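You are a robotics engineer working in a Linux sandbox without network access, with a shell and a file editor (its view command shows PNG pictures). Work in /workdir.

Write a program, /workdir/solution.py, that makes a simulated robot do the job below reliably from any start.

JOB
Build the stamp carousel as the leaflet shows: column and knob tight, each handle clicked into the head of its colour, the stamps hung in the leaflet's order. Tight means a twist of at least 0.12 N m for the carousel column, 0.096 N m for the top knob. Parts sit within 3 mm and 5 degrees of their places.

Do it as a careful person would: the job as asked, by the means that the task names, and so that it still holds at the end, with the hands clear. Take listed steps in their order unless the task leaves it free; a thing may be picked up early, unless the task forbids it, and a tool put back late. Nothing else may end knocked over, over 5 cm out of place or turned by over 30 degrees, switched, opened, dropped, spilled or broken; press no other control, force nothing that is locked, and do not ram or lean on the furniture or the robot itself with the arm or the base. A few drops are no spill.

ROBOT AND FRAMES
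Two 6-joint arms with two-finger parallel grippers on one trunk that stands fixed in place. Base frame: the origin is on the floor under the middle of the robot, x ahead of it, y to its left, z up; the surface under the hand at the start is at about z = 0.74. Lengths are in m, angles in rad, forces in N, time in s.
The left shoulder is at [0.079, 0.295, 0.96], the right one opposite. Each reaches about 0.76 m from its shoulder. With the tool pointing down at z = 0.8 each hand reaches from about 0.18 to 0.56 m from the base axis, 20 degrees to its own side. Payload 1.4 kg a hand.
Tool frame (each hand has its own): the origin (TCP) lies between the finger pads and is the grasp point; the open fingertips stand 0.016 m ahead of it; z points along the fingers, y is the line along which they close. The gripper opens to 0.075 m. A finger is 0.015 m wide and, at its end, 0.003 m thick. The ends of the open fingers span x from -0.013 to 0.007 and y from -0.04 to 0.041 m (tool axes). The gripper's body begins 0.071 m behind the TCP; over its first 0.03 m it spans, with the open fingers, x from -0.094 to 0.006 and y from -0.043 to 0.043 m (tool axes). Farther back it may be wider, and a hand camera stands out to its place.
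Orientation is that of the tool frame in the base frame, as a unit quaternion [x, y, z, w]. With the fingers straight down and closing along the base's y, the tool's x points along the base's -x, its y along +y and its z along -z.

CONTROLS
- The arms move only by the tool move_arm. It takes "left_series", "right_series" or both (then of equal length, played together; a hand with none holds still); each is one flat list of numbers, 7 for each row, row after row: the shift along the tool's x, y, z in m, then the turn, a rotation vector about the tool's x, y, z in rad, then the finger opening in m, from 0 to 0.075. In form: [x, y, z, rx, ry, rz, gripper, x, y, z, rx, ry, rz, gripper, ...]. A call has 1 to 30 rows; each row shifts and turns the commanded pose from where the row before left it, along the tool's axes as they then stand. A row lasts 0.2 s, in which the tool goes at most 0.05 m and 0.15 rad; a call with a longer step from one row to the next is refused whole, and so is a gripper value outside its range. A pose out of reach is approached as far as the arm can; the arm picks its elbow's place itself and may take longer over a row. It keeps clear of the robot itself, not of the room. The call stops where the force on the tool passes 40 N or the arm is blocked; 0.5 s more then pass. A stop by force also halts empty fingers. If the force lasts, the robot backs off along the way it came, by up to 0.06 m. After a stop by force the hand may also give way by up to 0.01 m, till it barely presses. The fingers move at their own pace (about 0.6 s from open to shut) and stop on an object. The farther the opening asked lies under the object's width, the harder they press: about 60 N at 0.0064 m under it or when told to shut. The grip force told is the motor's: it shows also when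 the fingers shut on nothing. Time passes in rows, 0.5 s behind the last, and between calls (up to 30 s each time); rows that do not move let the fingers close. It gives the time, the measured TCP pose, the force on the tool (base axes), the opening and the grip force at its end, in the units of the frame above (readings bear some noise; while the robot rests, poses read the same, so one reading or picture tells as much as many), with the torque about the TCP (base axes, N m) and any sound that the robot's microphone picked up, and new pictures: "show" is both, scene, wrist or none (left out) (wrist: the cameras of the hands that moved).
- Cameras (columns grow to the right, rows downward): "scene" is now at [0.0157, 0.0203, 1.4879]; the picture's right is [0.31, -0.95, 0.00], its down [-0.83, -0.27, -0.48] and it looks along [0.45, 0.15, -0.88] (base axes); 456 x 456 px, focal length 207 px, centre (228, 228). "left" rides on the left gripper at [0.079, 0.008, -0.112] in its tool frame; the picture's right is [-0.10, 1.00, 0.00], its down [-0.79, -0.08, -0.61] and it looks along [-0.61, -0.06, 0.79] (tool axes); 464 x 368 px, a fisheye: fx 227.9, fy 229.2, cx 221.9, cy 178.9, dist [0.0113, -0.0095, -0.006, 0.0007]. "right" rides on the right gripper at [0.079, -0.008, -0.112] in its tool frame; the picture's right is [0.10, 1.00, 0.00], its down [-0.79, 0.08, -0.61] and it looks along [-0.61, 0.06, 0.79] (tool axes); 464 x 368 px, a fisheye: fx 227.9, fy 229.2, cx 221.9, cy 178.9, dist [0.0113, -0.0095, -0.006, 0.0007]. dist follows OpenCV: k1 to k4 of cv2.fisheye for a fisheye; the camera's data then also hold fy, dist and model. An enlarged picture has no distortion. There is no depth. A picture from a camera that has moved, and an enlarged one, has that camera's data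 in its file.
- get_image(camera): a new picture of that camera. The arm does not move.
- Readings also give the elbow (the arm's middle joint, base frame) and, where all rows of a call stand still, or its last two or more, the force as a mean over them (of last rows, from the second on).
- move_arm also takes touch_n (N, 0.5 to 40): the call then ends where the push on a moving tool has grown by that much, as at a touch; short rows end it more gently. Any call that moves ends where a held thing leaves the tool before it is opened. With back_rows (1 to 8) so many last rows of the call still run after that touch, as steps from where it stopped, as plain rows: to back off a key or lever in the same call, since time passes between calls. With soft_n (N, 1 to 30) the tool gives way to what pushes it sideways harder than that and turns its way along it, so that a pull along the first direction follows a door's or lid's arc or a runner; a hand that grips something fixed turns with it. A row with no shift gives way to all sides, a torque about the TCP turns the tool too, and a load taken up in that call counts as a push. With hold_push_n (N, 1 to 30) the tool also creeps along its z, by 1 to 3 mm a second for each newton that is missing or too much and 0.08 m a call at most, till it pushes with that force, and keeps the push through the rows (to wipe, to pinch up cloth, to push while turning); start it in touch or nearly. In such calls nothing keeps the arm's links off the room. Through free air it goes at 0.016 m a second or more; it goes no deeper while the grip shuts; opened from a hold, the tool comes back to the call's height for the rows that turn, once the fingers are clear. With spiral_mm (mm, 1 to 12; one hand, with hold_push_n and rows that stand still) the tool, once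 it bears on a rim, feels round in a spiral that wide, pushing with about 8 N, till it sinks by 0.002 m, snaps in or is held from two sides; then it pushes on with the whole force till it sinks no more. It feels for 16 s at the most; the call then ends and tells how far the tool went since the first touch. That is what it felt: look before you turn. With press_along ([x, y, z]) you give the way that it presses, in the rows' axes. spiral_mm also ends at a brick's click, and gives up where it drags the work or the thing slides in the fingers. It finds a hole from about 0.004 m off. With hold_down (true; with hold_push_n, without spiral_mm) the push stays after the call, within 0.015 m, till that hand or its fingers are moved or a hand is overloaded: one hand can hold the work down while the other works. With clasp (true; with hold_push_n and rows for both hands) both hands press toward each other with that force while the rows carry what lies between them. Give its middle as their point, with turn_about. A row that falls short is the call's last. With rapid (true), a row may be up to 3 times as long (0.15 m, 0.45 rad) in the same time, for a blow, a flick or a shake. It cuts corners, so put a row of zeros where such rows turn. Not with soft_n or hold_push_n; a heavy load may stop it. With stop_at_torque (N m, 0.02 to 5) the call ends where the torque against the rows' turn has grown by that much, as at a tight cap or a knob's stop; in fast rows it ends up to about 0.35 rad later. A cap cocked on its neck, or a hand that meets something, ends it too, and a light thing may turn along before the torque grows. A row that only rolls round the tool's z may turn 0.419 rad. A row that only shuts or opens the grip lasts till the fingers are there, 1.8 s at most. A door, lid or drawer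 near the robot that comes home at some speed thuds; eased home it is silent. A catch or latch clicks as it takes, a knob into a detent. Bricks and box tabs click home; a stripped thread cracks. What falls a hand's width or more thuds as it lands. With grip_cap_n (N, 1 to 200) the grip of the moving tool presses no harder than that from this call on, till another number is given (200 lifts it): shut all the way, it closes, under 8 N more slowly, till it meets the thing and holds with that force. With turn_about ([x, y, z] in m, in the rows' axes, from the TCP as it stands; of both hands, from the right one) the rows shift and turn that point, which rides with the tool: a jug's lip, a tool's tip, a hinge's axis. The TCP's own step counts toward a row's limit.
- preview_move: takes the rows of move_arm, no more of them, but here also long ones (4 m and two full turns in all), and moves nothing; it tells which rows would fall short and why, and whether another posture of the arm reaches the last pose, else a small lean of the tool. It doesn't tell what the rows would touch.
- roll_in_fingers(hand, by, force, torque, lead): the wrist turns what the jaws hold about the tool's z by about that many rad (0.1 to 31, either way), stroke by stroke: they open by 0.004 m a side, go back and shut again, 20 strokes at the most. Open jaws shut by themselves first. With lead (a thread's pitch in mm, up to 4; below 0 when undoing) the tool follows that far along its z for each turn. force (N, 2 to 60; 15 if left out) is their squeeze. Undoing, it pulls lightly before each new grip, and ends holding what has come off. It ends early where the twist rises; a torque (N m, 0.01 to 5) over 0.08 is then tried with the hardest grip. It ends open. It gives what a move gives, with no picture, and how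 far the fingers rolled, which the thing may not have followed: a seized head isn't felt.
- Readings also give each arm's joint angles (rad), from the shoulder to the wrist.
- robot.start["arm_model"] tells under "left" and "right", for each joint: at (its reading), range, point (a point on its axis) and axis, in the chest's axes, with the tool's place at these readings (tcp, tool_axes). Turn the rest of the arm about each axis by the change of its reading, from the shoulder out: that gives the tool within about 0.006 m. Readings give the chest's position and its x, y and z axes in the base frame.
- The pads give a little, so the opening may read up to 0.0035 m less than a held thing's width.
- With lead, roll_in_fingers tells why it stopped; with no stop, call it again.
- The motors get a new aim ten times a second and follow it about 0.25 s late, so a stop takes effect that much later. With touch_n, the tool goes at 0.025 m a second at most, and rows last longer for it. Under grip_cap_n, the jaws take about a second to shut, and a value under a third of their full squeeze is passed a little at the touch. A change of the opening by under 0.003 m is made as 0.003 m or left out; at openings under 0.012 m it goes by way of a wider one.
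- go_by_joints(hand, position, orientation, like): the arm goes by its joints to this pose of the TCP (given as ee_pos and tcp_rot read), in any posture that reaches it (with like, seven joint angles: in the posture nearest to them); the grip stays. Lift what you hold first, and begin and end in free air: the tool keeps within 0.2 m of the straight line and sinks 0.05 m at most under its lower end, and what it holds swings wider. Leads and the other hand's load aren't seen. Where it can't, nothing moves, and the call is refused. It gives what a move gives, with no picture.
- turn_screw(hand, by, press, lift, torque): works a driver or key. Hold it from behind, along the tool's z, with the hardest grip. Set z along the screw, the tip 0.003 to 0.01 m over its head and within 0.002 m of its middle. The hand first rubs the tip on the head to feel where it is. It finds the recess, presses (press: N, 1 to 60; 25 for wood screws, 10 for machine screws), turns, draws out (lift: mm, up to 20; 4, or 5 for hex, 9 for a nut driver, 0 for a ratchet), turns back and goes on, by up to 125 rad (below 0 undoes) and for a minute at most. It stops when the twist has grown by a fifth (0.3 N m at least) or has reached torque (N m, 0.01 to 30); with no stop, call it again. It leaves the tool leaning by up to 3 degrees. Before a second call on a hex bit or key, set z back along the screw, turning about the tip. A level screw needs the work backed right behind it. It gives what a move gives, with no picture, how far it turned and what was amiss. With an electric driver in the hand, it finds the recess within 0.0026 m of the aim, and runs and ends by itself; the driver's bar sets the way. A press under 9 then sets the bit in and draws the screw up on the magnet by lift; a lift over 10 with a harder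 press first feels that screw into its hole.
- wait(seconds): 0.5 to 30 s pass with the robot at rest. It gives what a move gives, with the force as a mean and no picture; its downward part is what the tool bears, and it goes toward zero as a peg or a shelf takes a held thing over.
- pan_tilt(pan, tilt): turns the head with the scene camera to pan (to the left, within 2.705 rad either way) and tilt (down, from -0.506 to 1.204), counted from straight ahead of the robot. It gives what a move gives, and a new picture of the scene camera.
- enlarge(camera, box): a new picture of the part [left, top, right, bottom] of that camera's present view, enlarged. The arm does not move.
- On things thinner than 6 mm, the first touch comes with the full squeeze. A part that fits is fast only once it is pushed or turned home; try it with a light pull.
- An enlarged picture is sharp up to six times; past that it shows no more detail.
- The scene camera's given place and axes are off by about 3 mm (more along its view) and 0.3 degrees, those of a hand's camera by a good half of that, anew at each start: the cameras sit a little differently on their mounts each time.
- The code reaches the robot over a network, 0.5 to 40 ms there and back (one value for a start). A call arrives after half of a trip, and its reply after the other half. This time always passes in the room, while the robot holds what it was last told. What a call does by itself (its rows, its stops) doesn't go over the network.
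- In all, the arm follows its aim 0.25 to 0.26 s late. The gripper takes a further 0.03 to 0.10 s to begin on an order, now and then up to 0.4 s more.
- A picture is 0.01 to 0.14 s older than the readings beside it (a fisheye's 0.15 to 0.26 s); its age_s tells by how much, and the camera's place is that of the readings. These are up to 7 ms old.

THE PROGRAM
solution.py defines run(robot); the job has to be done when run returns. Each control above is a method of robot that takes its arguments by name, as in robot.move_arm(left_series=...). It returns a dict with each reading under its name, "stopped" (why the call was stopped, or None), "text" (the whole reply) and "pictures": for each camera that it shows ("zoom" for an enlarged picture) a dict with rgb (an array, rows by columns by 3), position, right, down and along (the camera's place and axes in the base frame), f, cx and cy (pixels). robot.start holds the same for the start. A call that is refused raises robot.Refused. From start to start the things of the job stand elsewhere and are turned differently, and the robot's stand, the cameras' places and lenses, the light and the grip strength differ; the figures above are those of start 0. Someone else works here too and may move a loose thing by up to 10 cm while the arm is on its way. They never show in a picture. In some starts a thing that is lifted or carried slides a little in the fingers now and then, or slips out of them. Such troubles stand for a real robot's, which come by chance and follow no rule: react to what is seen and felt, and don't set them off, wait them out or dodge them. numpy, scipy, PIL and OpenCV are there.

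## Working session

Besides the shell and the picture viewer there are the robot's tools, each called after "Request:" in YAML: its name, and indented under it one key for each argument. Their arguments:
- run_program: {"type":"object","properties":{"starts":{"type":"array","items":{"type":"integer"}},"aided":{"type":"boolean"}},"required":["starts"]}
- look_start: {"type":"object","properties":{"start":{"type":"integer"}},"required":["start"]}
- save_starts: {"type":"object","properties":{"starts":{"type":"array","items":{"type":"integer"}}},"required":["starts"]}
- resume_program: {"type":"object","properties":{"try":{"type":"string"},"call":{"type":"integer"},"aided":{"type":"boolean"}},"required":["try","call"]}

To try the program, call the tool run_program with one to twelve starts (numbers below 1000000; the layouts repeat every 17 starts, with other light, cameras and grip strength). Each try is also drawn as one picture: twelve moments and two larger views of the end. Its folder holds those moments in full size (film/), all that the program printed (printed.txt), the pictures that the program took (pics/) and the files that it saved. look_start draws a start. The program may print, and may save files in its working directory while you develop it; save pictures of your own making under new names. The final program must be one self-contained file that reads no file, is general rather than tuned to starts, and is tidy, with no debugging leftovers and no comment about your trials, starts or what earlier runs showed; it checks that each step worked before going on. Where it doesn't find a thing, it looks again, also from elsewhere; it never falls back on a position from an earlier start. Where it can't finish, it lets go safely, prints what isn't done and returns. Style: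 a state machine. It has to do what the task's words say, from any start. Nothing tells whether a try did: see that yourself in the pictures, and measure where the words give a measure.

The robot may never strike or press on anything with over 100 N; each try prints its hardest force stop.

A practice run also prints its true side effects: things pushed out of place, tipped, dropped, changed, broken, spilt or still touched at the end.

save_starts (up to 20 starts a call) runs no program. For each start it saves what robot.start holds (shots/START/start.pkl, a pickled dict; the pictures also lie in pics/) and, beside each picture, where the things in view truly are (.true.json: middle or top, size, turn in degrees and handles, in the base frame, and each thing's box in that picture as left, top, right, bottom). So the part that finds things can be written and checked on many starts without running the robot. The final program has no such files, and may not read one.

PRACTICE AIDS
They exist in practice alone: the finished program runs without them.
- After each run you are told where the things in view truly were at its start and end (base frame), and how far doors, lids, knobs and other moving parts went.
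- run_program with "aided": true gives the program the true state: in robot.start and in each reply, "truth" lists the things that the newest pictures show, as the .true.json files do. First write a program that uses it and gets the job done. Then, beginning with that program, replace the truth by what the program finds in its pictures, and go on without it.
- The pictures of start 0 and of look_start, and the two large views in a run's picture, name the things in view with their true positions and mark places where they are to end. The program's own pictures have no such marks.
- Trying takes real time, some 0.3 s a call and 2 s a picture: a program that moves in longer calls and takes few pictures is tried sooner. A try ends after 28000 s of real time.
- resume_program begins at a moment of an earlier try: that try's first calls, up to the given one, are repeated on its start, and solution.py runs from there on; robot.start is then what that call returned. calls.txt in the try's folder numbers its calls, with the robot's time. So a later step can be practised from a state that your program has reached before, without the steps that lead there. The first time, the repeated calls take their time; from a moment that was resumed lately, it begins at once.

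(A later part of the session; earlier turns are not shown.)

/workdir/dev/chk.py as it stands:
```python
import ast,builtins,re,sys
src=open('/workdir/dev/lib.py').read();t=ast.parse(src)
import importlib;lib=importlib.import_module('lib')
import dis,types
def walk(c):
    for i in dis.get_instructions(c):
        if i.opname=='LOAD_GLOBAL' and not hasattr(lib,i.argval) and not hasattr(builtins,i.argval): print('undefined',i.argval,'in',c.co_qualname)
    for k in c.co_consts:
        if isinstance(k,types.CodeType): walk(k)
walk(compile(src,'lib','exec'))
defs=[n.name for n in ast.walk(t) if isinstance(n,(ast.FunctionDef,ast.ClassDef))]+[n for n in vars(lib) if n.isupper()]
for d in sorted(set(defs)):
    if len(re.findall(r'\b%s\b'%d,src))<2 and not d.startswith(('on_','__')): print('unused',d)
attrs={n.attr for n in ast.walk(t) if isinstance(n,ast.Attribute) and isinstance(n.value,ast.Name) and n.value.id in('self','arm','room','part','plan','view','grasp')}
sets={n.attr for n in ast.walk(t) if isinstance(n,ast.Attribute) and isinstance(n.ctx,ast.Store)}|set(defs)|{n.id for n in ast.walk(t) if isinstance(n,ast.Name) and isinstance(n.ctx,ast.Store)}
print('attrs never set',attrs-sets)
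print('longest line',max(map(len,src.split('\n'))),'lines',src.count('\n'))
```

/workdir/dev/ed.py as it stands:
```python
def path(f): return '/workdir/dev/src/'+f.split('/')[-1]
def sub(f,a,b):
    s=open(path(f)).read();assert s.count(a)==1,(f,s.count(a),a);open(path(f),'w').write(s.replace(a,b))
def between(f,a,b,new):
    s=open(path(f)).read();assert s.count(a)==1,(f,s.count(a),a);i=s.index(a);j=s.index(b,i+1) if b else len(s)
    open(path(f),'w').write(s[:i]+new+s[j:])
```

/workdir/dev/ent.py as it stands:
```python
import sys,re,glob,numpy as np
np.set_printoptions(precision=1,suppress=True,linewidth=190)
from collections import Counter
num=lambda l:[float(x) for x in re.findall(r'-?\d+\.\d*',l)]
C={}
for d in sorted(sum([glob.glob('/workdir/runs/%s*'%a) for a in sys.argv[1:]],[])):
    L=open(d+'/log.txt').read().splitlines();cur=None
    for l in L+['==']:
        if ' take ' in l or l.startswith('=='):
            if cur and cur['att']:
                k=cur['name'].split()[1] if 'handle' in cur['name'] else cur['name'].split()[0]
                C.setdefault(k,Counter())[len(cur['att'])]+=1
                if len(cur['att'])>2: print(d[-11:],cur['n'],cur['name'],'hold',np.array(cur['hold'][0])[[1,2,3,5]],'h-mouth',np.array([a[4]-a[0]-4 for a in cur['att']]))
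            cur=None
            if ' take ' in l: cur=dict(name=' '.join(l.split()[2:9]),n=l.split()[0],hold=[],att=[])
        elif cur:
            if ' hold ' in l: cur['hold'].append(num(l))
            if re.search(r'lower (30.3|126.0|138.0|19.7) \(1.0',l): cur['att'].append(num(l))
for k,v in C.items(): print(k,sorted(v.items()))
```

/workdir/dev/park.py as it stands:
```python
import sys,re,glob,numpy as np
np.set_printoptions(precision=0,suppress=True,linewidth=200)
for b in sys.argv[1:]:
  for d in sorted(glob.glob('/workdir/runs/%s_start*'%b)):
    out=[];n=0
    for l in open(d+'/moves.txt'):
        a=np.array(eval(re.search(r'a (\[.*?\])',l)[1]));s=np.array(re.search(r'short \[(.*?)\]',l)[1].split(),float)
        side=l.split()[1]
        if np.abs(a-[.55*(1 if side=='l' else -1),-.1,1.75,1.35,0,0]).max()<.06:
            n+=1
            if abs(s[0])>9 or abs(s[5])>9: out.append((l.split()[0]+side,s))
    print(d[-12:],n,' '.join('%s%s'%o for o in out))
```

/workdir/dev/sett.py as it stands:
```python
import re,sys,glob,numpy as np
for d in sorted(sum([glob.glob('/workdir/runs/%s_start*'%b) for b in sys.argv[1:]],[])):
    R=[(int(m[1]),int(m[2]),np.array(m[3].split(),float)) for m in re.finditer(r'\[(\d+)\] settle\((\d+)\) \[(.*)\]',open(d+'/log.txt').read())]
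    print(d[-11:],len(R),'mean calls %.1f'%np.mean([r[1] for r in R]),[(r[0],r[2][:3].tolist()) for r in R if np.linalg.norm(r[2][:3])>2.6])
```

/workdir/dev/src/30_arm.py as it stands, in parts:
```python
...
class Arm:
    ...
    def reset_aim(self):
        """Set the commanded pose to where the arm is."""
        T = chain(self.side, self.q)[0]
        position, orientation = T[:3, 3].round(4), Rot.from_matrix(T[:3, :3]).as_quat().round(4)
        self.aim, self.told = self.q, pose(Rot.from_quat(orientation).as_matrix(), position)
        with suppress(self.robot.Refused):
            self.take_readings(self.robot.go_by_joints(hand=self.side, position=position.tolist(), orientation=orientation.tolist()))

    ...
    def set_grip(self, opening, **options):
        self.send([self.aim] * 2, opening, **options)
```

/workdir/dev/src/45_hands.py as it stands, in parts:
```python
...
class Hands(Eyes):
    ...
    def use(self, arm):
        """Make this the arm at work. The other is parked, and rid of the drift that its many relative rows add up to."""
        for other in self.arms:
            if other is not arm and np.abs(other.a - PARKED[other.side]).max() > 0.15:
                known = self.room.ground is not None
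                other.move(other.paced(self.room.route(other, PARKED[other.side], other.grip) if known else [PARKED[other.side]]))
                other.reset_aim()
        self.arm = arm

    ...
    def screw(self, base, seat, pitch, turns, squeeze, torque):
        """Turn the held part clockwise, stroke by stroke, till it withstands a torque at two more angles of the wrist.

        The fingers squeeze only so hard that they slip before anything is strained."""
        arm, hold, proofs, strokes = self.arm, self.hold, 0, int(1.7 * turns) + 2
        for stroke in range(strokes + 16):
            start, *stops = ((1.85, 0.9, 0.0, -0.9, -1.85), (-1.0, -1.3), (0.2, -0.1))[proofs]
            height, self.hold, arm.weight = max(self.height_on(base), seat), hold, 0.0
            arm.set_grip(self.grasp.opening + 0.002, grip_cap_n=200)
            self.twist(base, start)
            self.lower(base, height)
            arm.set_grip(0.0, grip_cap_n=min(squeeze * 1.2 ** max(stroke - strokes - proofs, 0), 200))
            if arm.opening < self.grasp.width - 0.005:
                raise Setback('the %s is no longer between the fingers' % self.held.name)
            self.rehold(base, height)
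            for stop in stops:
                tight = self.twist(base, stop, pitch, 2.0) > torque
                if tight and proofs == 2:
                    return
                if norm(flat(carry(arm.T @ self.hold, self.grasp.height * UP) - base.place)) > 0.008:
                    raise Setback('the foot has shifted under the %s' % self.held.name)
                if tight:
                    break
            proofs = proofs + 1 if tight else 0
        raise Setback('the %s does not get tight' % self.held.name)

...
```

```bash
cd /workdir/dev; cat src/10_geometry.py src/15_shapes.py
```

```text
from collections import Counter
from contextlib import contextmanager, suppress
from enum import Enum
from functools import cache, cached_property

import cv2
import numpy as np
from scipy.spatial.transform import Rotation as Rot

TABLE = 0.74
UP = np.array([0.0, 0.0, 1.0])


# ---------------------------------------------------------------- geometry

def norm(v):
    return np.linalg.norm(v, axis=-1)


def unit(v):
    v = np.asarray(v, float)
    return v / np.maximum(norm(v), 1e-12)[..., None]


def flat(v):
    return np.asarray(v, float) * [1, 1, 0]


def bearing(angle):
    return np.stack([np.cos(angle), np.sin(angle), 0 * np.asarray(angle, float)], -1)


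def rot(v):
    return Rot.from_rotvec(v).as_matrix()


def rotvec(R):
    return Rot.from_matrix(R).as_rotvec()


def pose(R=np.eye(3), p=(0, 0, 0)):
    R, p = np.asarray(R), np.asarray(p)
    T = np.zeros(np.broadcast_shapes(R.shape[:-2], p.shape[:-1]) + (4, 4))
    T[..., :3, :3], T[..., :3, 3], T[..., 3, 3] = R, p, 1
    return T


def inv(T):
    R = np.swapaxes(T[..., :3, :3], -1, -2)
    return pose(R, -(R @ T[..., :3, 3:])[..., 0])


def carry(T, P):
    return np.asarray(P) @ T[:3, :3].T + T[:3, 3]


def shifted(T, by):
    return pose(p=by) @ T


def moved(T, twist, about):
    """T after a shift (twist[:3]) and a turn (twist[3:]) about a point."""
    R = rot(twist[3:])
    return pose(R, about + twist[:3] - R @ about) @ T


def turned(T, turn, about):
    return moved(T, np.r_[0, 0, 0, turn], about)


def swing(a, b):
    """The least turn that takes direction a to direction b."""
    axis = np.cross(a, b)
    return unit(axis) * np.arctan2(norm(axis), a @ b)


def best_first(entries):
    return sorted([entry for entry in entries if entry[0] > -np.inf], key=lambda entry: -entry[0])


def beside(P, a, b):
    """How far points are from the stretch between a and b, seen from above."""
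    P, way = flat(P - a), flat(b - a)
    return norm(P - np.clip(P @ way / max(way @ way, 1e-9), 0, 1)[..., None] * way)


def slant(T):
    return np.arccos(np.clip(T[2, 2], -1, 1))


def slide(A, B, about=(0, 0, 0), step=0.01):
    """Poses from A to B, with a point (in their own frame) on a straight line."""
    turn = rotvec(B[:3, :3] @ A[:3, :3].T)
    p, q = carry(A, about), carry(B, about)
    count = int(max(norm(q - p) / step, norm(turn) / (8 * step))) + 1
    return np.array([moved(A, np.r_[q - p, turn] * t, p) for t in np.arange(1, count + 1) / count])


# ---------------------------------------------------------------- kinematics

SHOULDER = {'left': np.array([0.06, 0.3, 0.96]), 'right': np.array([0.06, -0.3, 0.96])}
UPPER, FORE, FORE_BEND = 0.264, np.hypot(0.245, 0.06), np.arctan2(0.06, 0.245)
WRIST, HAND = 0.074, np.array([0.044, 0.0, 0.1663])
LOWEST = np.array([-2.5, -1.536, 0.42, -1.536, -1.536, -2.059])
HIGHEST = np.array([2.5, 2.059, 3.054, 1.536, 1.536, 2.059])


def chain(side, a):
    """Tool pose, and a point and the axis of each joint, for joint angles of shape (..., 6)."""
    a = np.asarray(a, float)
    out, across = bearing(a[..., 0]), bearing(a[..., 0] + np.pi / 2)
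    a2, a3, a4, a5, a6 = (a[..., j, None] for j in range(1, 6))

    def ray(angle):
        return np.sin(angle) * out + np.cos(angle) * UP

    shoulder = SHOULDER[side] + 0.02 * out
    elbow = shoulder + UPPER * ray(a2)
    wrist = elbow + FORE * ray(a2 + a3 - FORE_BEND)
    u, k = ray(a2 + a3 + a4), ray(a2 + a3 + a4 - np.pi / 2)
    centre = wrist + WRIST * u
    z = np.cos(a5) * u + np.sin(a5) * across
    x = -np.cos(a6) * k - np.sin(a6) * (np.cos(a5) * across - np.sin(a5) * u)
    R = np.stack([x, np.cross(z, x), z], -1)
    points = np.stack([SHOULDER[side] + 0 * out, shoulder, elbow, wrist, centre, centre], -2)
    return pose(R, centre + R @ HAND), points, np.stack([UP + 0 * out, across, across, across, k, -z], -2)


def jacobian(side, a, point=None):
    T, points, axes = chain(side, a)
    return np.vstack([np.cross(axes, (T[:3, 3] if point is None else point) - points).T, axes.T])


def inverse_chain(side, T):
    """Elbow-up joint angles for tool poses of shape (..., 4, 4); NaN where out of reach."""
    x, z = T[..., :3, 0], T[..., :3, 2]
    d = T[..., :3, 3] - T[..., :3, :3] @ HAND - SHOULDER[side]
    a1 = np.arctan2(d[..., 1], d[..., 0])
    out, across = bearing(a1), bearing(a1 + np.pi / 2)
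    a5 = np.arcsin(np.clip((z * across).sum(-1), -1, 1))
    pitch = np.arctan2((z * out).sum(-1), z[..., 2]) % (2 * np.pi)
    s, c = np.sin(pitch), np.cos(pitch)
    r, h = (d * out).sum(-1) - 0.02 - WRIST * s, d[..., 2] - WRIST * c
    cosine = (r * r + h * h - UPPER ** 2 - FORE ** 2) / (2 * UPPER * FORE)
    bend = np.arccos(np.where(np.abs(cosine) <= 1, cosine, np.nan))
    a2 = np.arctan2(r, h) - np.arctan2(FORE * np.sin(bend), UPPER + FORE * cosine)
    xo, xa, xu = (x * out).sum(-1), (x * across).sum(-1), x[..., 2]
    a6 = np.arctan2(np.sin(a5) * (s * xo + c * xu) - np.cos(a5) * xa, c * xo - s * xu)
    return np.stack([a1, a2, bend + FORE_BEND, pitch - a2 - bend - FORE_BEND, a5, a6], -1)


def gravity_load(side, a):
    """Rough torque of the arm's own weight at each joint."""
    T, p, axes = chain(side, a)
    centres = np.array([(p[1] + p[2]) / 2, (p[2] + p[3]) / 2, (p[3] + p[4]) / 2, p[4], carry(T, [-0.04, 0, -0.08])])
    beyond = np.array([1.3, 1.0, 0.45, 0.35, 0.7]) * 9.81 * (np.arange(1, 6) >= np.arange(6)[:, None])
    return (np.cross(beyond @ centres - beyond.sum(1)[:, None] * p, -UP) * axes).sum(1)


def read_joints(side, reply):
    """Motor angles, sharpened by the finer readings of the tool and the elbow."""
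    s, q = (1 if side == 'right' else -1), reply[side + '_joint angles']
    q = np.array([s * q[0], q[1], q[3], q[4], s * (np.pi / 2 - q[5]), -s * q[6]])
    T, points, axes = chain(side, q)
    J, elbow = jacobian(side, q), np.zeros((3, 6))
    elbow[:, :2] = np.cross(axes[:2], points[2] - points[:2]).T
    turn = rotvec(Rot.from_quat(reply[side + '_tcp_rot']).as_matrix() @ T[:3, :3].T)
    A = np.vstack([7 * J[:3], J[3:], 7 * elbow, np.eye(6)])
    b = np.r_[7 * (reply[side + '_ee_pos'] - T[:3, 3]), turn, 7 * (reply[side + '_elbow'] - points[2]), np.zeros(6)]
    return q + np.linalg.lstsq(A, b, rcond=None)[0]


def camera_mount(side):
    s = 1 if side == 'left' else -1
    right, along = unit([-0.0975 * s, 0.9952, 0]), np.array([-0.6094, -0.0597 * s, 0.7906])
    along = unit(along - right * (right @ along))
    return pose(np.column_stack([right, np.cross(along, right), along]), [0.079, 0.0077 * s, -0.1127])


def tool_axes(heading, lean=0.0):
    """Tool pointing down, its camera on the side away from the heading, its tip leaning to the heading."""
    heading, lean = np.broadcast_arrays(np.asarray(heading, float), np.asarray(lean, float))
    y = bearing(heading + np.pi / 2)
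    z = np.sin(lean)[..., None] * bearing(heading) - np.cos(lean)[..., None] * UP
    return np.stack([np.cross(y, z), y, z], -1)


# Slices through a finger: z, x of its front and back edge, y of its inner and outer face.
FINGER = np.array([(16, 4, -6, 0, 2.5), (5, 5, -12, 0, 4.5), (-10, 5, -21, 0, 8), (-33, 6, -49, 1, 19),
                   (-50, 6, -84, 2, 27), (-62, 6, -97, 2, 29)]) / 1000


def hand_blocks(opening):
    """The hand as convex blocks of corner points, in the tool frame."""
    blocks = [np.array([(x, y, z) for x in (0.006, -0.097) for y in (-0.055, 0.055) for z in (-0.06, -0.085)])]
    for s in (1, -1):
        rings = [[(x, s * (opening / 2 + y), z) for x in (x0, x1) for y in (y0, y1)] for z, x0, x1, y0, y1 in FINGER]
        blocks += [np.array(a + b) for a, b in zip(rings, rings[1:])]
    return blocks


# ---------------------------------------------------------------- shapes of the parts

def strokes(lines, step):
    """Points and tangents along straight lines given by their ends."""
    P, D = [np.zeros((0, 3))], [np.zeros((0, 3))]
    for a, b in np.asarray(lines, float):
        count = int(np.clip(norm(b - a) / step, 0, 40))
        P.append(a + (b - a) * ((np.arange(count) + 0.5) / max(count, 1))[:, None])
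        D.append(np.tile(unit(b - a), (count, 1)))
    return np.vstack(P), np.vstack(D)


class Round:
    """A solid of revolution about z. Its outline runs from bottom to top; all sizes are given in mm.

    rims are the mouths of holes (facing up or down) and steps, bulb is the height of its thickest place, tilts are the ways it can rest."""

    CELL, ROOM = 0.0005, 0.04

    def __init__(self, outline, rims=(), bulb=0, tilts=(0,)):
        self.outline = np.array(outline, float) / 1000
        self.rims = np.array(rims, float).reshape(-1, 3) / [1000, 1000, 1]
        self.bulb, self.tilts = bulb / 1000 * UP, np.radians(tilts)
        self.length, self.radius = self.outline[-1, 1], self.outline[:, 0].max()
        self.middle, self.size = UP * self.length / 2, np.hypot(self.radius, self.length / 2)
        self.ends = np.array([0 * UP, self.length * UP])
        step = np.diff(self.outline, axis=0)
        self.sides, self.normals = norm(step), unit(np.c_[step[:, 1], -step[:, 0]])
        self.levels = self.outline[:, 1] + np.arange(len(self.outline)) * 1e-9
        cells = np.stack(np.meshgrid(np.arange(0, self.radius + self.ROOM, self.CELL),
                                     np.arange(-self.ROOM, self.length + self.ROOM, self.CELL), indexing='ij'), -1)
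        off = cells[:, :, None] - self.outline[:-1]
        off -= step * np.clip((off * step).sum(-1) / self.sides ** 2, 0, 1)[..., None]
        self.field = norm(off).min(-1) * np.where(cells[..., 0] < self.radius_at(cells[..., 1]), -1, 1)

    def radius_at(self, z):
        return np.interp(z, self.levels, self.outline[:, 0], left=-1, right=-1)

    def distance(self, P):
        cell = np.stack([np.hypot(P[..., 0], P[..., 1]), P[..., 2] + self.ROOM], -1) / self.CELL
        kept = np.clip(cell, 0, np.array(self.field.shape) - 1)
        index = kept.round().astype(int)
        return self.field[index[..., 0], index[..., 1]] + norm(cell - kept) * self.CELL * 0.8

    def resting(self, tilt, yaw, floor=TABLE):
        """Its pose at rest with the bulb over the origin; yaw is the way that its bottom end points."""
        T = pose(rot(UP * yaw) @ rot([0, -tilt, 0]))
        return shifted(T, UP * (floor - self.lowest(T)) - flat(carry(T, self.bulb)))

    def laid(self, T):
        """The pose of rest on the table that it sinks to from T."""
        tilt, axis = self.tilts[np.abs(self.tilts - slant(T)).argmin()], T[:3, 2]
        T = turned(T, swing(axis, np.sin(tilt) * unit(flat(axis)) + np.cos(tilt) * UP), carry(T, self.bulb))
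        return shifted(T, (TABLE - self.lowest(T)) * UP)

    def lowest(self, T):
        r, z = self.outline.T
        return T[2, 3] + np.min(z * T[2, 2] - r * np.hypot(T[2, 0], T[2, 1]))

    def blocks(self):
        """Convex blocks of corner points that make up the solid."""
        ring = bearing(np.linspace(0, 2 * np.pi, 32, endpoint=False))
        rings = [r * ring + z * UP for r, z in self.outline[1:-1]]
        return [np.vstack(pair) for pair in zip(rings, rings[1:])]

    @cached_property
    def skin(self):
        step = 0.012
        P = strokes([(r0 * bearing(0) + z0 * UP, r1 * bearing(0) + z1 * UP)
                     for (r0, z0), (r1, z1) in zip(self.outline, self.outline[1:])], step)[0][:, ::2]
        return np.vstack([r * bearing(np.linspace(0, 2 * np.pi, int(4 + 3 * r / step) * 2, endpoint=False)) + z * UP
                          for r, z in np.vstack([P, self.outline[1:-1]])])

    def hides(self, P, eye, margin=0.0):
        """Whether the solid lies between the eye and each point (own frame)."""
        way = unit(eye - P)
        nearest = ((self.middle - P) * way).sum(1)
        lo, hi = np.maximum(nearest - self.size, 0.0008), np.minimum(nearest + self.size, norm(eye - P))
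        tried = (hi > lo) & (norm(P + nearest[:, None] * way - self.middle) < self.size + margin)
        t = lo[tried, None] + (hi - lo)[tried, None] * np.linspace(0, 1, 64) ** 1.5
        Q = P[tried, None] + t[..., None] * way[tried, None]
        tried[tried] = (np.hypot(Q[..., 0], Q[..., 1]) < self.radius_at(Q[..., 2]) + margin).any(1)
        return tried

    def edges(self, eye, step):
        """Points and tangents of the edges seen from the eye (own frame); the solid lies to their right."""
        P, D = [], []
        er, ea = np.hypot(eye[0], eye[1]), np.arctan2(eye[1], eye[0])

        def circle(r):
            return ea + np.linspace(0, 2 * np.pi, int(np.clip(2 * np.pi * r / step, 12, 140)), endpoint=False)

        def add(r, z, a, out, upright=False):
            P.append(np.c_[r * np.cos(a), r * np.sin(a), z + 0 * a])
            along = out[0] * UP - out[1] * bearing(a) if upright else bearing(a + np.pi / 2)
            D.append(along * np.sign((np.cross(along, out[0] * bearing(a) + out[1] * UP) * (eye - P[-1])).sum(1))[:, None])

        for i, (r, z) in enumerate(self.outline[1:-1], 1):
            n0, n1 = self.normals[i - 1], self.normals[i]
            a = circle(r)
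            w0, w1 = ((n[0] * (er * np.cos(a - ea) - r) + n[1] * (eye[2] - z)) * side / norm(eye)
                      for n, side in zip((n0, n1), self.sides[i - 1:]))
            if n0[0] * n1[1] - n0[1] * n1[0] > 0:
                add(r, z, a[(w0 * w1 < 0) | (np.minimum(w0, w1) > step) & (n0 @ n1 < 0.35)], n0 + n1)
        for i, n in enumerate(self.normals):
            (r0, z0), (r1, z1) = self.outline[i:i + 2]
            c = (r0 - n[1] * (eye[2] - z0) / n[0]) / max(er, 1e-9) if n[0] > 0.05 else 2
            count = int(self.sides[i] / step * np.hypot(er, 1e-9) / norm(eye))
            if abs(c) < 1 and count:
                t = (np.arange(count) + 0.5) / count
                for side in (1, -1):
                    add(r0 + t * (r1 - r0), z0 + t * (z1 - z0), ea + side * np.arccos(c) + 0 * t, n, True)
        for r, z, facing in self.rims:
            if not facing or (eye[2] - z) * facing > 0.15 * er:
                add(r, z, circle(r), (-1, 0) if facing else (0, 1))
        P, D = np.vstack(P), np.vstack(D)
        seen = ~self.hides(P, eye, -0.0001)
        return P[seen], D[seen]


class Wheel(Round):
    """The disc with its hub and its six slots, the first of them along x."""

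    SLOT = np.array([(79.5, -9.5, 0), (76, -6.2, 0), (52, -6.2, 0), (52, 6.2, 0), (76, 6.2, 0), (79.5, 9.5, 0)]) / 1000
    THICK = 0.004

    def edges(self, eye, step):
        P, D = super().edges(eye, step)
        keep = (np.hypot(P[:, 0], P[:, 1]) < 0.07) | (np.cos(6 * np.arctan2(P[:, 1], P[:, 0])) < 0.7)
        lines = []
        for k in range(6):
            corners = self.SLOT @ rot(UP * k * np.pi / 3).T
            for a, b in zip(corners, corners[1:]):
                faces = np.cross(b - a, UP) @ (eye - a) > 0
                lines.append(np.array([a, b]) + UP * self.THICK * (faces != (eye[2] > 0)))
        Q, E = strokes(lines, step)
        seen = ~self.hides(Q + UP * 0.005, eye)
        return np.vstack([P[keep], Q[seen]]), np.vstack([D[keep], E[seen]])


class Slab:
    """A box centred over its origin, with ellipses (x, y and half axes) marked on its top; sizes in mm."""

    def __init__(self, size, marks):
        self.half, self.marks = np.array(size) / 2000, np.array(marks) / 1000
        self.middle, self.size = self.half * UP, norm(self.half)
        self.bulb, self.ends = self.middle, np.array([-self.half, self.half])

    def distance(self, P):
        out = np.abs(P - self.middle) - self.half
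        return norm(np.maximum(out, 0)) + np.minimum(out.max(-1), 0)

    def blocks(self):
        return [self.middle + self.half * [(x, y, z) for x in (1, -1) for y in (1, -1) for z in (1, -1)]]

    def hides(self, P, eye, margin=0.0):
        t = (self.middle + np.array([self.half, -self.half])[:, None] - P) / (unit(eye - P) + 1e-12)
        return np.minimum(t.max(0).min(1), norm(eye - P)) > np.maximum(t.min(0).max(1), 0.0008)

    def edges(self, eye, step):
        lines, seen = [], eye - self.middle
        for along in range(3):
            i, j = (along + 1) % 3, (along + 2) % 3
            for si, sj in ((1, 1), (1, -1), (-1, 1), (-1, -1)):
                wi = (si * seen[i] - self.half[i]) / norm(seen) * 2 * self.half[j]
                wj = (sj * seen[j] - self.half[j]) / norm(seen) * 2 * self.half[i]
                if wi * wj < 0 or min(wi, wj) > step:
                    corner = np.zeros((2, 3))
                    corner[:, i], corner[:, j], corner[:, along] = si, sj, (1, -1)
                    lines.append(self.middle + self.half * corner)
        P, D = strokes(lines, step)
        for x, y, a, b in self.marks if seen[2] > 0 else ():
            t = np.linspace(0, 2 * np.pi, int(np.clip(6 * a / step, 8, 40)), endpoint=False)
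            P = np.vstack([P, bearing(t) * [a, b, 0] + [x, y, 2 * self.half[2]]])
            D = np.vstack([D, unit(bearing(t + np.pi / 2) * [a, b, 0])])
        return P, D


HEAD = Round([(0, 0), (14, 0), (14, 1.5), (15, 1.5), (15, 23.7), (0, 23.7)], [(4.5, 23.7, 1)], 12, (0, 180, 90))
HANDLE = Round([(0, 0), (2.6, 0), (3.8, 1.4), (3.8, 10), (8.7, 10), (8.7, 13.8), (4.9, 13.8), (4.9, 40), (10.7, 40),
                (13, 46), (13, 57.5), (8.2, 62), (0, 64.8)], (), 51.5, (83.1,))
STAMP = Round([(0, 0), (14, 0), (14, 1.5), (15, 1.5), (15, 23.7), (8.7, 23.7), (8.7, 27.5), (4.9, 27.5), (4.9, 53.7), (10.7, 53.7),
               (13, 59.7), (13, 71.2), (8.2, 75.7), (0, 78.5)], (), 65.2, (0, 91.5))
COLUMN = Round([(0, 0), (15, 0), (15, 14), (9, 20), (9, 95), (5, 95), (5, 129.3), (4.4, 130), (2.7, 130), (2.7, 141),
                (1.9, 142), (0, 142)], [(4.5, 0, -1), (15, 14, 0), (9, 20, 0), (9, 95, 0)], 60, (0, 94.2))
KNOB = Round([(0, 0), (9.6, 0), (9.6, 14), (14, 14), (14.7, 15.2), (14.7, 26.3), (12.7, 28), (0, 28)], (), 18, (0, 180, 90))
COLLAR = Round([(0, 0), (11.9, 0), (11.9, 11), (0, 11)], [(5.5, 11, 1), (5.5, 0, -1)], 5.5, (0, 90))
FOOT = Round([(0, 0), (55.5, 0), (55.5, 11.7), (54.8, 12.7), (53, 13.3), (14, 22), (3.9, 22), (3.9, 32), (3, 34), (0, 34)])
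WHEEL = Wheel([(0, 0), (80, 0), (80, 4), (14, 4), (14, 24), (0, 24)], [(5.5, 24, 1)])
CAROUSEL = Round([(0, 0), (56, 0), (56, 67), (75, 67), (81, 117), (73, 147), (15, 158), (0, 158)])
BLOCK = Slab((110, 180, 16), [(x, y, 4.5, 4.5) for x in (31, -31) for y in (65, 0, -65)])
LEAFLET = Slab((300, 422, 2), [(68, 164, 22, 36), (-106, -119.5, 34, 34)])
LEAFLET_LEAN = 0.534

# The heights on a head at which a handle is clear of it, meets it and is home.
PEG_CLEAR, PEG_MEETS, PEG_HOME = 0.031, 0.0237, 0.0137
```

```bash
cd /workdir/dev; cat src/20_vision.py
```

```text
# ---------------------------------------------------------------- seeing

GAMMA = 1.5


class View:
    """A picture with its camera; T is the camera's pose (x right, y down, z along)."""

    CONTRAST = np.float32([[0.58, 1.1, 0.6], [0.58, -1.1, 0.6], [0.58, 0, -1.2]]) / GAMMA

    def __init__(self, picture, T=None):
        self.rgb = picture['rgb']
        axes = np.column_stack([picture['right'], picture['down'], picture['along']])
        self.told = pose(Rot.from_matrix(axes).as_matrix(), picture['position'])
        self.T = self.told if T is None else T
        self.f = np.array([picture['f'], picture.get('fy', picture['f'])])
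        self.c = np.array([picture['cx'], picture['cy']]) - 0.5
        self.dist = picture['dist'] if picture.get('model') == 'fisheye' else None
        self.size = np.array(self.rgb.shape[1::-1])
        self.light = cv2.GaussianBlur((self.rgb.astype(np.float32) + 25) ** GAMMA, (0, 0), 0.8)
        self.blind = np.zeros(self.rgb.shape[:2], bool)

    def project(self, P):
        d = (np.asarray(P) - self.T[:3, 3]) @ self.T[:3, :3]
        if self.dist is None:
            return self.c + self.f * d[..., :2] / np.maximum(d[..., 2:], 1e-4)
        r = np.linalg.norm(d[..., :2], axis=-1, keepdims=True) + 1e-12
        t = np.arctan2(r, d[..., 2:])
        return self.c + self.f * d[..., :2] / r * t * np.polyval([*self.dist[::-1], 1], np.minimum(t, 1.5) ** 2)

    def ray(self, uv):
        m = (np.asarray(uv, float) - self.c) / self.f
        if self.dist is None:
            d = np.concatenate([m, np.ones_like(m[..., :1])], -1)
        else:
            t = r = np.linalg.norm(m, axis=-1, keepdims=True) + 1e-12
            for _ in range(5):
                t = r / np.polyval([*self.dist[::-1], 1], t * t)
            d = np.concatenate([m / r * np.sin(t), np.cos(t)], -1)
        return d / np.linalg.norm(d, axis=-1, keepdims=True) @ self.T[:3, :3].T

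    def at_height(self, uv, z):
        d = self.ray(uv)
        return self.T[:3, 3] + d * ((z - self.T[2, 3]) / d[..., 2:])

    def shows(self, uv, border=2):
        ok = np.all((uv >= border) & (uv < self.size - 1 - border), axis=-1)
        ij = np.clip(np.nan_to_num(uv), 0, self.size - 1).round().astype(int)
        return ok & ~self.blind[ij[..., 1], ij[..., 0]]

    def cover(self, blocks, T):
        """The pixels that convex blocks cover, as a window of the picture and a mask in it."""
        if self.dist is not None:
            blocks = [np.concatenate([(b[:, None] * t + b * (1 - t)).reshape(-1, 3) for t in (0.5, 0.25)])
                      if len(b) == 8 else b for b in blocks]
        corners = [np.clip(self.project(carry(T, block)), -3000, 3000) for block in blocks]
        low = np.clip(np.vstack(corners).min(0) - 8, 0, self.size - 1).astype(int)
        high = np.clip(np.vstack(corners).max(0) + 9, low + 1, self.size).astype(int)
        mask = np.zeros((high - low)[::-1], np.uint8)
        for uv in corners:
            cv2.fillConvexPoly(mask, cv2.convexHull((16 * (uv - low)).astype(np.int32)), 1, shift=4)
        return np.s_[low[1]:high[1], low[0]:high[0]], mask

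    def mask(self, blocks, T, rim=2):
        window, mask = self.cover(blocks, T)
        self.blind[window] |= grown(mask, rim)

    def mask_hand(self, tool, opening):
        self.mask(hand_blocks(opening), tool, int(1.5 + 0.008 * self.f[0]))
        if self.dist is not None:
            self.blind[int(self.c[1] + 0.45 * self.f[1]):] = True

    def sample(self, uv):
        uv = uv.astype(np.float32)
        return cv2.remap(self.light, uv[..., 0], uv[..., 1], cv2.INTER_LINEAR, borderMode=cv2.BORDER_REPLICATE)

    @cached_property
    def slopes(self):
        """For twelve directions, how much of an edge runs across each, and how much the light rises along it."""
        tones = np.log(self.light) @ self.CONTRAST
        gx, gy = cv2.Sobel(tones, -1, 1, 0) / 8, cv2.Sobel(tones, -1, 0, 1) / 8
        xx, xy, yy = (gx * gx).sum(2), (gx * gy).sum(2), (gy * gy).sum(2)
        angle, size = 0.5 * np.arctan2(2 * xy, xx - yy), np.sqrt(xx + yy)
        size = np.maximum(size - cv2.GaussianBlur(size, (0, 0), 1.5), 0)
        size = size / (size + 0.006) * ~self.blind
        maps = np.empty((12, 2, *size.shape), np.float32)
        for layers, way in zip(maps, np.arange(12, dtype=np.float32) * np.pi / 12):
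            edge = size * np.cos(2 * (angle - way)).clip(-0.5, 1) ** 3
            rise = edge.clip(0) * np.sign(gx[..., 0] * np.cos(way) + gy[..., 0] * np.sin(way))
            layers[:] = [cv2.GaussianBlur(layer, (0, 0), 1.1) for layer in (edge, rise)]
        return maps

    def matches(self, uv, normal, low, high):
        """How well edge points match at every second shift from low to high."""
        total = np.zeros(((high - low) // 2 + 1)[::-1], np.float32)
        for corner, way in zip(uv.round().astype(int) + low, ways(normal) % 12):
            skip = np.maximum(0, (1 - corner) // 2)
            u, v = corner + 2 * skip
            target = total[skip[1]:, skip[0]:]
            edge = self.slopes[way, 0, v:v + 2 * target.shape[0]:2, u:u + 2 * target.shape[1]:2]
            target[:edge.shape[0], :edge.shape[1]] += edge
        return total / max(len(uv), 1)

    def match(self, shape, T, shifts, others=()):
        """How well the shape's edges match at each shift in space.

        The shiny column is known best by its steps and by the shade along its sides."""
        P, uv, normal = contour(self, shape, T, others, 3.0)
        u, v = np.clip(self.project(P + shifts[:, None]).round().astype(int), 0, self.size - 1).transpose(2, 0, 1)
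        way = ways(normal)
        edge = self.slopes[way % 12, 0, v, u]
        if shape is not COLUMN:
            return edge.sum(1) / max(len(P), 20)
        step = np.abs(normal @ unit(np.subtract(*self.project(carry(T, [0.1 * UP, 0 * UP]))))) > 0.5
        side = edge + np.where(way < 12, -0.35, 0.35) * self.slopes[way % 12, 1, v, u]
        return (2 * edge[:, step].sum(1) / max(step.sum(), 20) + side[:, ~step].sum(1) / max((~step).sum(), 20)) / 3

    def agreement(self, shape, T, others=()):
        """The share of the shape's edge points at which the picture has an edge that runs the same way."""
        _, uv, normal = contour(self, shape, T, others, 3.0)
        if not len(uv):
            return 0.0
        offset, strength = find_edges(self, uv, normal, 2)
        at, aside = uv + offset[:, None] * normal, np.c_[normal[:, 1], -normal[:, 0]]
        cross = norm(np.diff(np.log(self.sample(np.stack([at - aside, at + aside], 1))), axis=1) @ self.CONTRAST)[:, 0] / 2
        good = np.clip((strength - 2 * cross) / 0.012, 0, 1) * np.exp(-0.5 * (offset / 1.2) ** 2)
        return good.sum() / max(len(uv), 12)


def ways(normal):
    return np.round(np.arctan2(normal[:, 1], normal[:, 0]) / np.pi * 12).astype(int) % 24


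def grown(mask, by):
    return cv2.dilate(mask.astype(np.uint8), cv2.getStructuringElement(cv2.MORPH_ELLIPSE, (2 * by + 1,) * 2)) > 0


def peaks(values, apart, count):
    """The pixels of the highest values that lie apart, with these values."""
    values, found = values.copy(), []
    for _ in range(count):
        _, best, _, at = cv2.minMaxLoc(values)
        found.append((np.array(at), best))
        cv2.circle(values, at, apart, -1, -1)
    return found


def contour(view, shape, T, others=(), spacing=4.0, whole=False):
    """The shape's visible edge points in space, their pixels and their normals in the picture."""
    eye = carry(inv(T), view.T[:3, 3])
    P, D = shape.edges(eye, spacing * norm(eye) / view.f[0])
    P, D = carry(T, P), D @ T[:3, :3].T
    keep = view.shows(view.project(P)) | whole
    for other, To in others:
        if To is not T and keep.any():
            back = inv(To)
            keep[keep] = ~other.hides(carry(back, P[keep]), carry(back, view.T[:3, 3]), 0.0005)
    P, uv = P[keep], view.project(P[keep])
    along = unit(view.project(P + 1e-4 * D[keep]) - uv)
    return P, uv, np.c_[along[:, 1], -along[:, 0]]


def contours(view, items, others=(), spacing=4.0):
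    found = [contour(view, shape, T, [*others, *items], spacing) for shape, T in items]
    return [np.concatenate(x) for x in zip(*found)]


def search(views, shape, T, reach, turns=(0,), others=(), step=0.0012):
    """The best match of the shape's edges among level shifts and turns of T, and its pose."""
    span = np.arange(-int(reach / step), int(reach / step) + 1) * step
    shifts = np.stack(np.meshgrid(span, span, [0]), -1).reshape(-1, 3)
    found = []
    for turn in turns if np.sin(slant(T)) > 0.1 or type(shape) is not Round else (0,):
        tried = turned(T, UP * turn, carry(T, shape.bulb))
        match = np.mean([view.match(shape, tried, shifts, others) for view in views], 0)
        found.append((match.max(), shifted(tried, shifts[match.argmax()])))
    return max(found, key=lambda entry: entry[0])


def find_edges(view, uv, normal, reach):
    """How far along its normal each point lies from the best edge, and that edge's strength."""
    s = np.arange(-reach - 2, reach + 2.01, 0.5)
    line = uv[:, None] + s[None, :, None] * normal[:, None]
    aside = np.c_[normal[:, 1], -normal[:, 0]][:, None]
    light = sum(view.sample(line + k * aside) for k in (-1.2, 0, 1.2))
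    tones = light / light.mean(1, keepdims=True) @ view.CONTRAST
    slope = np.linalg.norm(tones[:, 4:] - tones[:, :-4], axis=2) / 2
    s = s[2:-2]
    slope *= view.shows(line[:, 2:-2], 1)
    mid = slope[:, 1:-1]
    peak = (mid >= slope[:, :-2]) & (mid > slope[:, 2:])
    merit = peak * np.sqrt(mid) * np.exp(-0.5 * (s[1:-1] / (0.8 * reach)) ** 2)
    k, rows = merit.argmax(1) + 1, np.arange(len(uv))
    a, b, c = slope[rows, k - 1], slope[rows, k], slope[rows, k + 1]
    return s[k] + 0.25 * np.clip((c - a) / np.maximum(2 * b - a - c, 1e-9), -1, 1), b * (merit.max(1) > 0)


def edge_rows(view, P, uv, normal, about, reach):
    """Weighted least-squares rows that tie a twist of the points to the edges found."""
    offset, strength = find_edges(view, uv, normal, reach)
    g = np.stack([np.einsum('ij,ij->i', view.project(P + 1e-5 * e) - uv, normal) / 1e-5 for e in np.eye(3)], 1)
    return np.c_[g, np.cross(P - about, g)], offset, np.clip((strength - 0.008) / 0.04, 0, 1)


def solve_robust(J, offset, weight, info, pull, scale):
    x = np.zeros(J.shape[1])
    for k in range(5):
        w = weight / (1 + ((offset - J @ x) / (scale * (2.5, 1.5, 1, 1, 1)[k])) ** 2) ** 2 / (3 * scale) ** 2
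        H = J.T @ (w[:, None] * J)
        x = np.linalg.solve(H + info, J.T @ (w * offset) + info @ pull)
    return x, H


def fit(views, items, about, sigma, others=(), reaches=(8, 5, 3, 2), frame=np.eye(3), M=np.eye(4)):
    """The rigid motion, with spread sigma about a point, that lays the items' edges on the pictures', sought from M on.

    Also gives the share of edge points that were found, and how firmly they fix the motion."""
    B = np.kron(np.eye(2), frame)
    info = B @ np.diag(1 / np.square(sigma)) @ B.T
    support, H = 0.0, np.zeros((6, 6))
    for reach in reaches:
        centre = carry(M, about)
        seen = [(view, contours(view, [(shape, M @ T) for shape, T in items], others)) for view in views]
        rows = [edge_rows(view, *edges, centre, reach) for view, edges in seen if len(edges[0])]
        if not rows:
            return M, 0.0, H
        J, offset, weight = (np.concatenate(x) for x in zip(*rows))
        x, H = solve_robust(J, offset, weight, info, -np.r_[centre - about, rotvec(M[:3, :3])], max(0.6, reach / 4))
        M = moved(M, x, centre)
        support = np.sum((weight > 0.15) & (np.abs(offset - J @ x) < 1.2)) / max(len(J), 12)
    return M, support, H


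def locate(view, items, others, reach):
    """How well and how firmly the things in a picture fix its camera's pose, and that pose.

    The given pose may be off by reach pixels; by a few only if that is 0."""
    def turn_to(roll):
        view.T = given @ pose(rot(UP * roll))
        _, uv, normal = contours(view, items, others)
        near = np.array([reach, reach])
        spot, match = peaks(view.matches(uv, normal, -near, near), 1, 1)[0]
        if not len(uv):
            return 0.0, given
        return match, turned(view.T, swing(view.ray(uv.mean(0) + 2 * spot - near), view.ray(uv.mean(0))), view.T[:3, 3])

    given, found = view.T, []
    starts = best_first([turn_to(roll) for roll in np.linspace(-0.003, 0.003, 1 + reach // 10 * 2) * reach])[:3] if reach else [(1, given)]
    view.T, sigma = given, np.repeat([0.002, 0.008], 3) * (1 + reach / 7)
    for _, start in starts:
        M, support, H = fit([view], items, given[:3, 3], sigma, others, (12, 10, 8, 5, 3, 2, 2) if reach > 12 else (6, 4, 3, 2, 2),
                            M=given @ inv(start))
        found.append((support, 9 * H, inv(M) @ given))
    return best_first(found)[0]
```

```bash
cd /workdir/dev; python3 ent.py 058 | tail -22 | cut -c1-200; echo; python3 ent.py 063 | cut -c1-200; python3 sett.py 063 | tail -20| cut -c1-200; for s in 69 72 73 74 75 76 77 78 79 82; do grep 'wheel tilt' ../runs/063_start$s/log.txt | tail -1 | cut -c1-200; done; python3 park.py 063 | cut -c1-250
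```

```text
058_start57 [929] blue handle right grip 0 lean 50 hold [ 0.5  0.1 -1.8 -2.9] h-mouth [ 1.3  1.4  2.8 -7.3]
058_start60 [553] orange handle right grip 0 lean 60 hold [-0.5  0.6 -0.   0.7] h-mouth [-0.2 -0.3 -8.2]
058_start61 [489] red handle left grip 0 lean 55 hold [-0.4 -0.1  0.  -1.1] h-mouth [-0.7 -0.9 -7.7]
058_start65 [555] orange handle right grip 1 lean 60 hold [   2.2    0.4   -5.6 -295.7] h-mouth [ 2.3  0.1  2.8 -1.2  1.2 -7.7]
058_start65 [684] yellow handle right grip 0 lean 50 hold [-0.9  0.2 -1.3  6. ] h-mouth [ 0.3 -0.1 -7.3]
058_start67 [126] column left grip 0 lean 0 merit hold [ 0.1  0.2  0.  -2.9] h-mouth [-0.5 -0.  -4.1]
058_start67 [728] yellow handle left grip 0 lean 60 hold [-0.4 -0.  -0.   1. ] h-mouth [-0.2 -0.1  0.  -0.1 -0.4 -0.4 -0.4 -0.3]
058_start67 [1039] blue handle left grip 0 lean 53 hold [ 0.7  0.4  0.  -0.1] h-mouth [-0.3 -0.3  0.  -3.1]
058_start68 [106] column left grip 0 lean 0 merit hold [-0.   0.3 -1.3  1.6] h-mouth [ 1.   0.1  0.3 -5.3]
058_start70 [570] red handle right grip 0 lean 60 hold [ 0.7  0.1  0.  -0.6] h-mouth [ 1.   0.3 -8.3]
058_start71 [349] knob left grip 0 lean 0 merit hold [-0.4  0.7  0.  -0.3] h-mouth [ 2.2  0.1 -4.6]
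column [(1, 6), (2, 3), (3, 1), (4, 1)]
wheel [(1, 11)]
collar [(1, 7), (2, 4)]
knob [(1, 6), (2, 3), (3, 1)]
handle [(1, 36), (2, 13), (3, 4), (4, 2), (6, 1), (8, 1)]

063_start82 [114] column left grip 0 lean 0 merit hold [-0.9 -0.2  0.  -2.2] h-mouth [-1.  -1.1 -4.2]
column [(1, 6), (2, 5), (3, 1)]
wheel [(1, 9), (2, 2)]
collar [(1, 8), (2, 3)]
knob [(1, 8), (2, 3)]
handle [(1, 51), (2, 12)]
063_start69 70 mean calls 1.6 []
063_start72 58 mean calls 1.4 []
063_start73 66 mean calls 1.4 []
063_start74 63 mean calls 1.2 [(574, [5.5, 0.2, 5.3]), (872, [1.6, 0.4, 2.5])]
063_start75 64 mean calls 1.5 []
063_start76 68 mean calls 1.1 []
063_start77 66 mean calls 1.5 []
063_start78 62 mean calls 1.0 []
063_start79 65 mean calls 1.3 []
063_start80 42 mean calls 1.1 []
063_start81 6 mean calls 0.2 []
063_start82 64 mean calls 1.3 []
  [1207] wheel tilt 26 stamps [0.8 0.9 0. ] [ 1.9 -0.1  0.1] [-1.6 -0.7  0. ] [-0.4  0.9 -0.1] [-0.7  0.9  0. ] [-0.2  0.2  0. ]
  [1033] wheel tilt 18 stamps [0.1 1.  0. ] [-0.2 -0.1  0. ] [ 0.2 -0.5 -0. ] [-1.  -0.3  0. ] [ 0.9 -1.4  0. ] [ 0.3  0.6 -0. ]
  [1133] wheel tilt 21 stamps [-0.3  0.5  0. ] [ 0.8 -0.2  0. ] [ 1.1 -0.8  0.1] [-0.8  0.4  0. ] [-0.2  0.3  0. ] [-0.2  0.3  0. ]
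  [1040] wheel tilt 5 stamps [ 0.8 -0.1  0. ] [ 1.3 -0.   0.1] [ 1.4 -0.2  0. ] [ 1.  -0.4 -0. ] [-1.1 -1.1  0. ] [-1.4 -0.7  0. ]
  [1109] wheel tilt 7 stamps [ 0.6 -0.   0.1] [ 1.2 -0.8  0.1] [-1.4  0.5 -0. ] [ 0.3 -1.1  0. ] [ 0.8  0.6 -0. ] [ 0.2 -0.1 -0. ]
  [1122] wheel tilt 1 stamps [0.2 1.1 0. ] [-0.1  0.4 -0. ] [ 0.6  1.1 -0. ] [ 0.1  0.5 -0. ] [ 0.4 -0.3 -0. ] [-0.7 -0.  -0. ]
  [1128] wheel tilt 4 stamps [0.3 0.3 0. ] [ 0.4 -0.3  0. ] [ 0.7 -0.9  0.1] [ 0.5  0.7 -0. ] [-0.4  0.8  0. ] [ 0.1 -0.2  0. ]
  [1072] wheel tilt 13 stamps [0.5 0.8 0. ] [ 0.1 -0.   0. ] [ 0.5 -0.6  0.1] [-0.8 -0.7  0.1] [-0.8 -0.1  0. ] [-1.   0.1  0. ]
  [1084] wheel tilt 28 stamps [0.5 0.8 0. ] [-1.   0.4 -0.1] [ 0.5 -0.1  0. ] [-1.2  1.4 -0. ] [-0.3  0.1  0. ] [-0.3  0.3  0. ]
  [1101] wheel tilt 28 stamps [-0.2 -0.3  0. ] [-0.7 -0.5 -0. ] [ 0.3  0.5 -0. ] [-0.4  0.3  0. ] [ 1.3  0.4 -0.1] [-1.5  0.5  0. ]
/063_start69 33 547l[-21.  13. -26.  27.  18.  18.] 682l[-6. -2.  1. -5. -6. 11.] 802l[-10.  -1.   6.  -5.   1.  10.] 963l[  8.  -0.  -1.  -3.  -3. -10.] 1163r[ -2.   1.  -1.  -0.   1. -11.]
/063_start72 27 96l[  1.   4.  -1.  -2. -20. -20.] 306l[-10.   3.  -7.   6.  -4. -11.] 566l[  4.   5.  -6.   2.  -0. -19.] 600r[-13.   2.  -4.   3.   2.   7.] 664r[ -1.   6. -16.   9.   6. -20.]
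/063_start73 31 128l[-10.  -4.   3.   1.   5.   4.] 489l[-9. -6.  5. -0.  5.  2.]
/063_start74 29 480l[-12.   1.  -1.  -7.   5.  -0.] 994r[-8.  7. -0.  1.  8. 10.]
/063_start75 30 596r[-11.   0.  -6.   6.  -6.  -0.]
/063_start76 32 94l[-9. -2. -3.  4.  0.  2.] 557l[-13.   4.  -3.   4.   7.   8.] 849r[  7.  -0.   2.   0.   1. -11.]
/063_start77 31 98l[-8. -4.  5. -4.  2. 10.] 632r[ -1.  -0.   8.  -7.  -0. -12.] 723l[-7. -4.  1. -2.  7. 10.] 949r[ -2.   2. -13.   5.   1.  -9.]
/063_start78 30 328l[ 1.  0.  2. -2. -2. 12.] 517l[ -2.  -3.   4.  -4.  -4. -11.] 703r[ -1.   6.  -7.   3.   4. -14.]
/063_start79 30 93l[ -7.   1.  12.  -4.   1. -12.] 476r[ -0.  -8.   0.   0.   2. -11.] 612l[ -2.   3.   0.   5.   0. -15.] 735l[12.  3.  6. -0.  0. -8.] 976l[-10.  -5.  10.  -2.  -4.  11.]
/063_start80 23 289l[-12.  -3.  -1.   3.   1.   5.] 612l[-10.  16.  -0.  -1.   1.  -5.] 638r[ 3.  3.  1.  5.  1. 12.]
/063_start81 14 
/063_start82 30 74l[-11.   6.   1.   2.   4.   7.] 496r[-11.   0.   3.  -2.   8.   9.]
```

```bash
cd /workdir/runs/063_start69; grep '^==' log.txt | awk -F'[][]' '$2>380 && $2<600' | cut -c1-80; awk '$1>=425 && $1<=548' moves.txt | grep -E 'rows (2[0-9]|3[0-9]) ' | cut -c1-160; cd ..; for s in 69 72 73 74 75 76; do awk '{t=$2; if ($4=="go_by_joints") printf "%.1f\n", t-p; p=t}' 063_start$s/calls.txt; done | sort | uniq -c
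```

```text
== [401] LOOK ['knob']  robot 790 s, real 1133 s
== [412] MOUNT ['knob']  robot 795 s, real 1145 s
== [432] TIGHTEN ['knob']  robot 836 s, real 1195 s
== [546] LOOK ['red stamp']  robot 1126 s, real 1582 s
== [557] JOIN ['red stamp']  robot 1130 s, real 1594 s
== [574] LOOK ['red stamp']  robot 1175 s, real 1650 s
== [585] JOIN ['red stamp']  robot 1183 s, real 1663 s
435 l 846.0 rows 29 a [-0.05, 0.17, 1.83, 1.15, 0.02, 1.59] short [-3.7  2.7 -2.8  5.1 -3.5  2.9] pull [ 0.8  1.2 -5.3  4.2 -0.6  5. ] [-0. -0. -0.]
444 l 869.6 rows 29 a [-0.05, 0.18, 1.83, 1.14, 0.02, 1.58] short [-8.9 -2.8  1.8  5.2  0.3  9.9] pull [-2.3 -3.9 -1.   4.2  2.2 11. ] [-0. -0. -0.]
453 l 893.9 rows 29 a [-0.05, 0.17, 1.84, 1.13, 0.02, 1.59] short [-4.2  8.  -6.5 10.2  1.8  1.9] pull [ 0.6  6.1 -8.7  8.4  3.3  4.2] [-0. -0. -0.]
462 l 917.6 rows 29 a [-0.05, 0.17, 1.84, 1.13, 0.02, 1.59] short [-8.4  3.5 -5.4 12.3  1.2  7.2] pull [-2.   1.9 -7.7 10.2  2.9  8.7] [-0. -0. -0.]
471 l 941.6 rows 29 a [-0.05, 0.17, 1.84, 1.13, 0.01, 1.58] short [-8.5  3.8 -5.8 13.   4.2  6.8] pull [-2.   2.1 -8.1 10.8  5.1  8.3] [-0. -0. -0.]
480 l 965.2 rows 29 a [-0.05, 0.17, 1.85, 1.12, 0.01, 1.59] short [-8.7  5.3 -9.3 19.1  4.   7.6] pull [ -2.1   3.6 -11.4  16.5   5.    9.1] [-0. -0. -0.]
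489 l 989.1 rows 29 a [-0.05, 0.17, 1.86, 1.11, 0.01, 1.59] short [ -6.9   9.2 -14.3  18.5   4.    8.1] pull [ -0.9   7.2 -16.1  15.9   4.9   9.5] [-0. -0. -0.]
498 l 1012.8 rows 29 a [-0.05, 0.17, 1.86, 1.1, 0.01, 1.59] short [-8.2  3.7 -8.8 21.4  7.1  5. ] pull [ -1.8   2.1 -11.   18.6   7.4   6.7] [-0. -0. -0.]
507 l 1036.7 rows 29 a [-0.05, 0.17, 1.87, 1.1, 0.01, 1.58] short [-10.6  13.  -15.7  21.6   7.7  11.5] pull [ -3.7  10.7 -17.5  18.8   7.9  12.4] [-0. -0. -0.]
516 l 1060.5 rows 29 a [-0.05, 0.17, 1.87, 1.1, 0.01, 1.59] short [ -5.7  12.2 -13.4  21.    5.6   5.9] pull [ -0.2   9.9 -15.3  18.2   6.2   7.5] [-0. -0. -0.]
525 l 1084.3 rows 29 a [-0.05, 0.17, 1.87, 1.09, 0.01, 1.58] short [-10.4   8.7 -15.5  25.2   9.8  12. ] pull [ -3.5   6.7 -17.2  22.1   9.7  12.8] [-0. -0. -0.
    138 0.7
     57 0.8
```

```bash
cd /workdir/dev; python3 - <<'E'
from ed import *
sub('45_hands.py','''            arm.set_grip(self.grasp.opening + 0.002, grip_cap_n=200)
''','''            arm.set_grip(self.grasp.opening + 0.002, grip_cap_n=200)
            arm.reset_aim()
''')
sub('45_hands.py','''The other is parked, and rid of the drift that its many relative rows add up to."""''','''The other is parked."""''')
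sub('30_arm.py','''"""Set the commanded pose to where the arm is."""''','''"""Set the commanded pose to where the arm is, which also clears the drift that many relative rows add up to."""''')
E
python3 build.py; python3 chk.py; cat ../solution.py
```

```text
attrs never set set()
longest line 146 lines 2254
import sys
sys.path.insert(0,'/workdir/dev')
from dbg import *
def run(robot):
    drive(robot, stop=lambda J: sum(J.setbacks.values())>=9)
```

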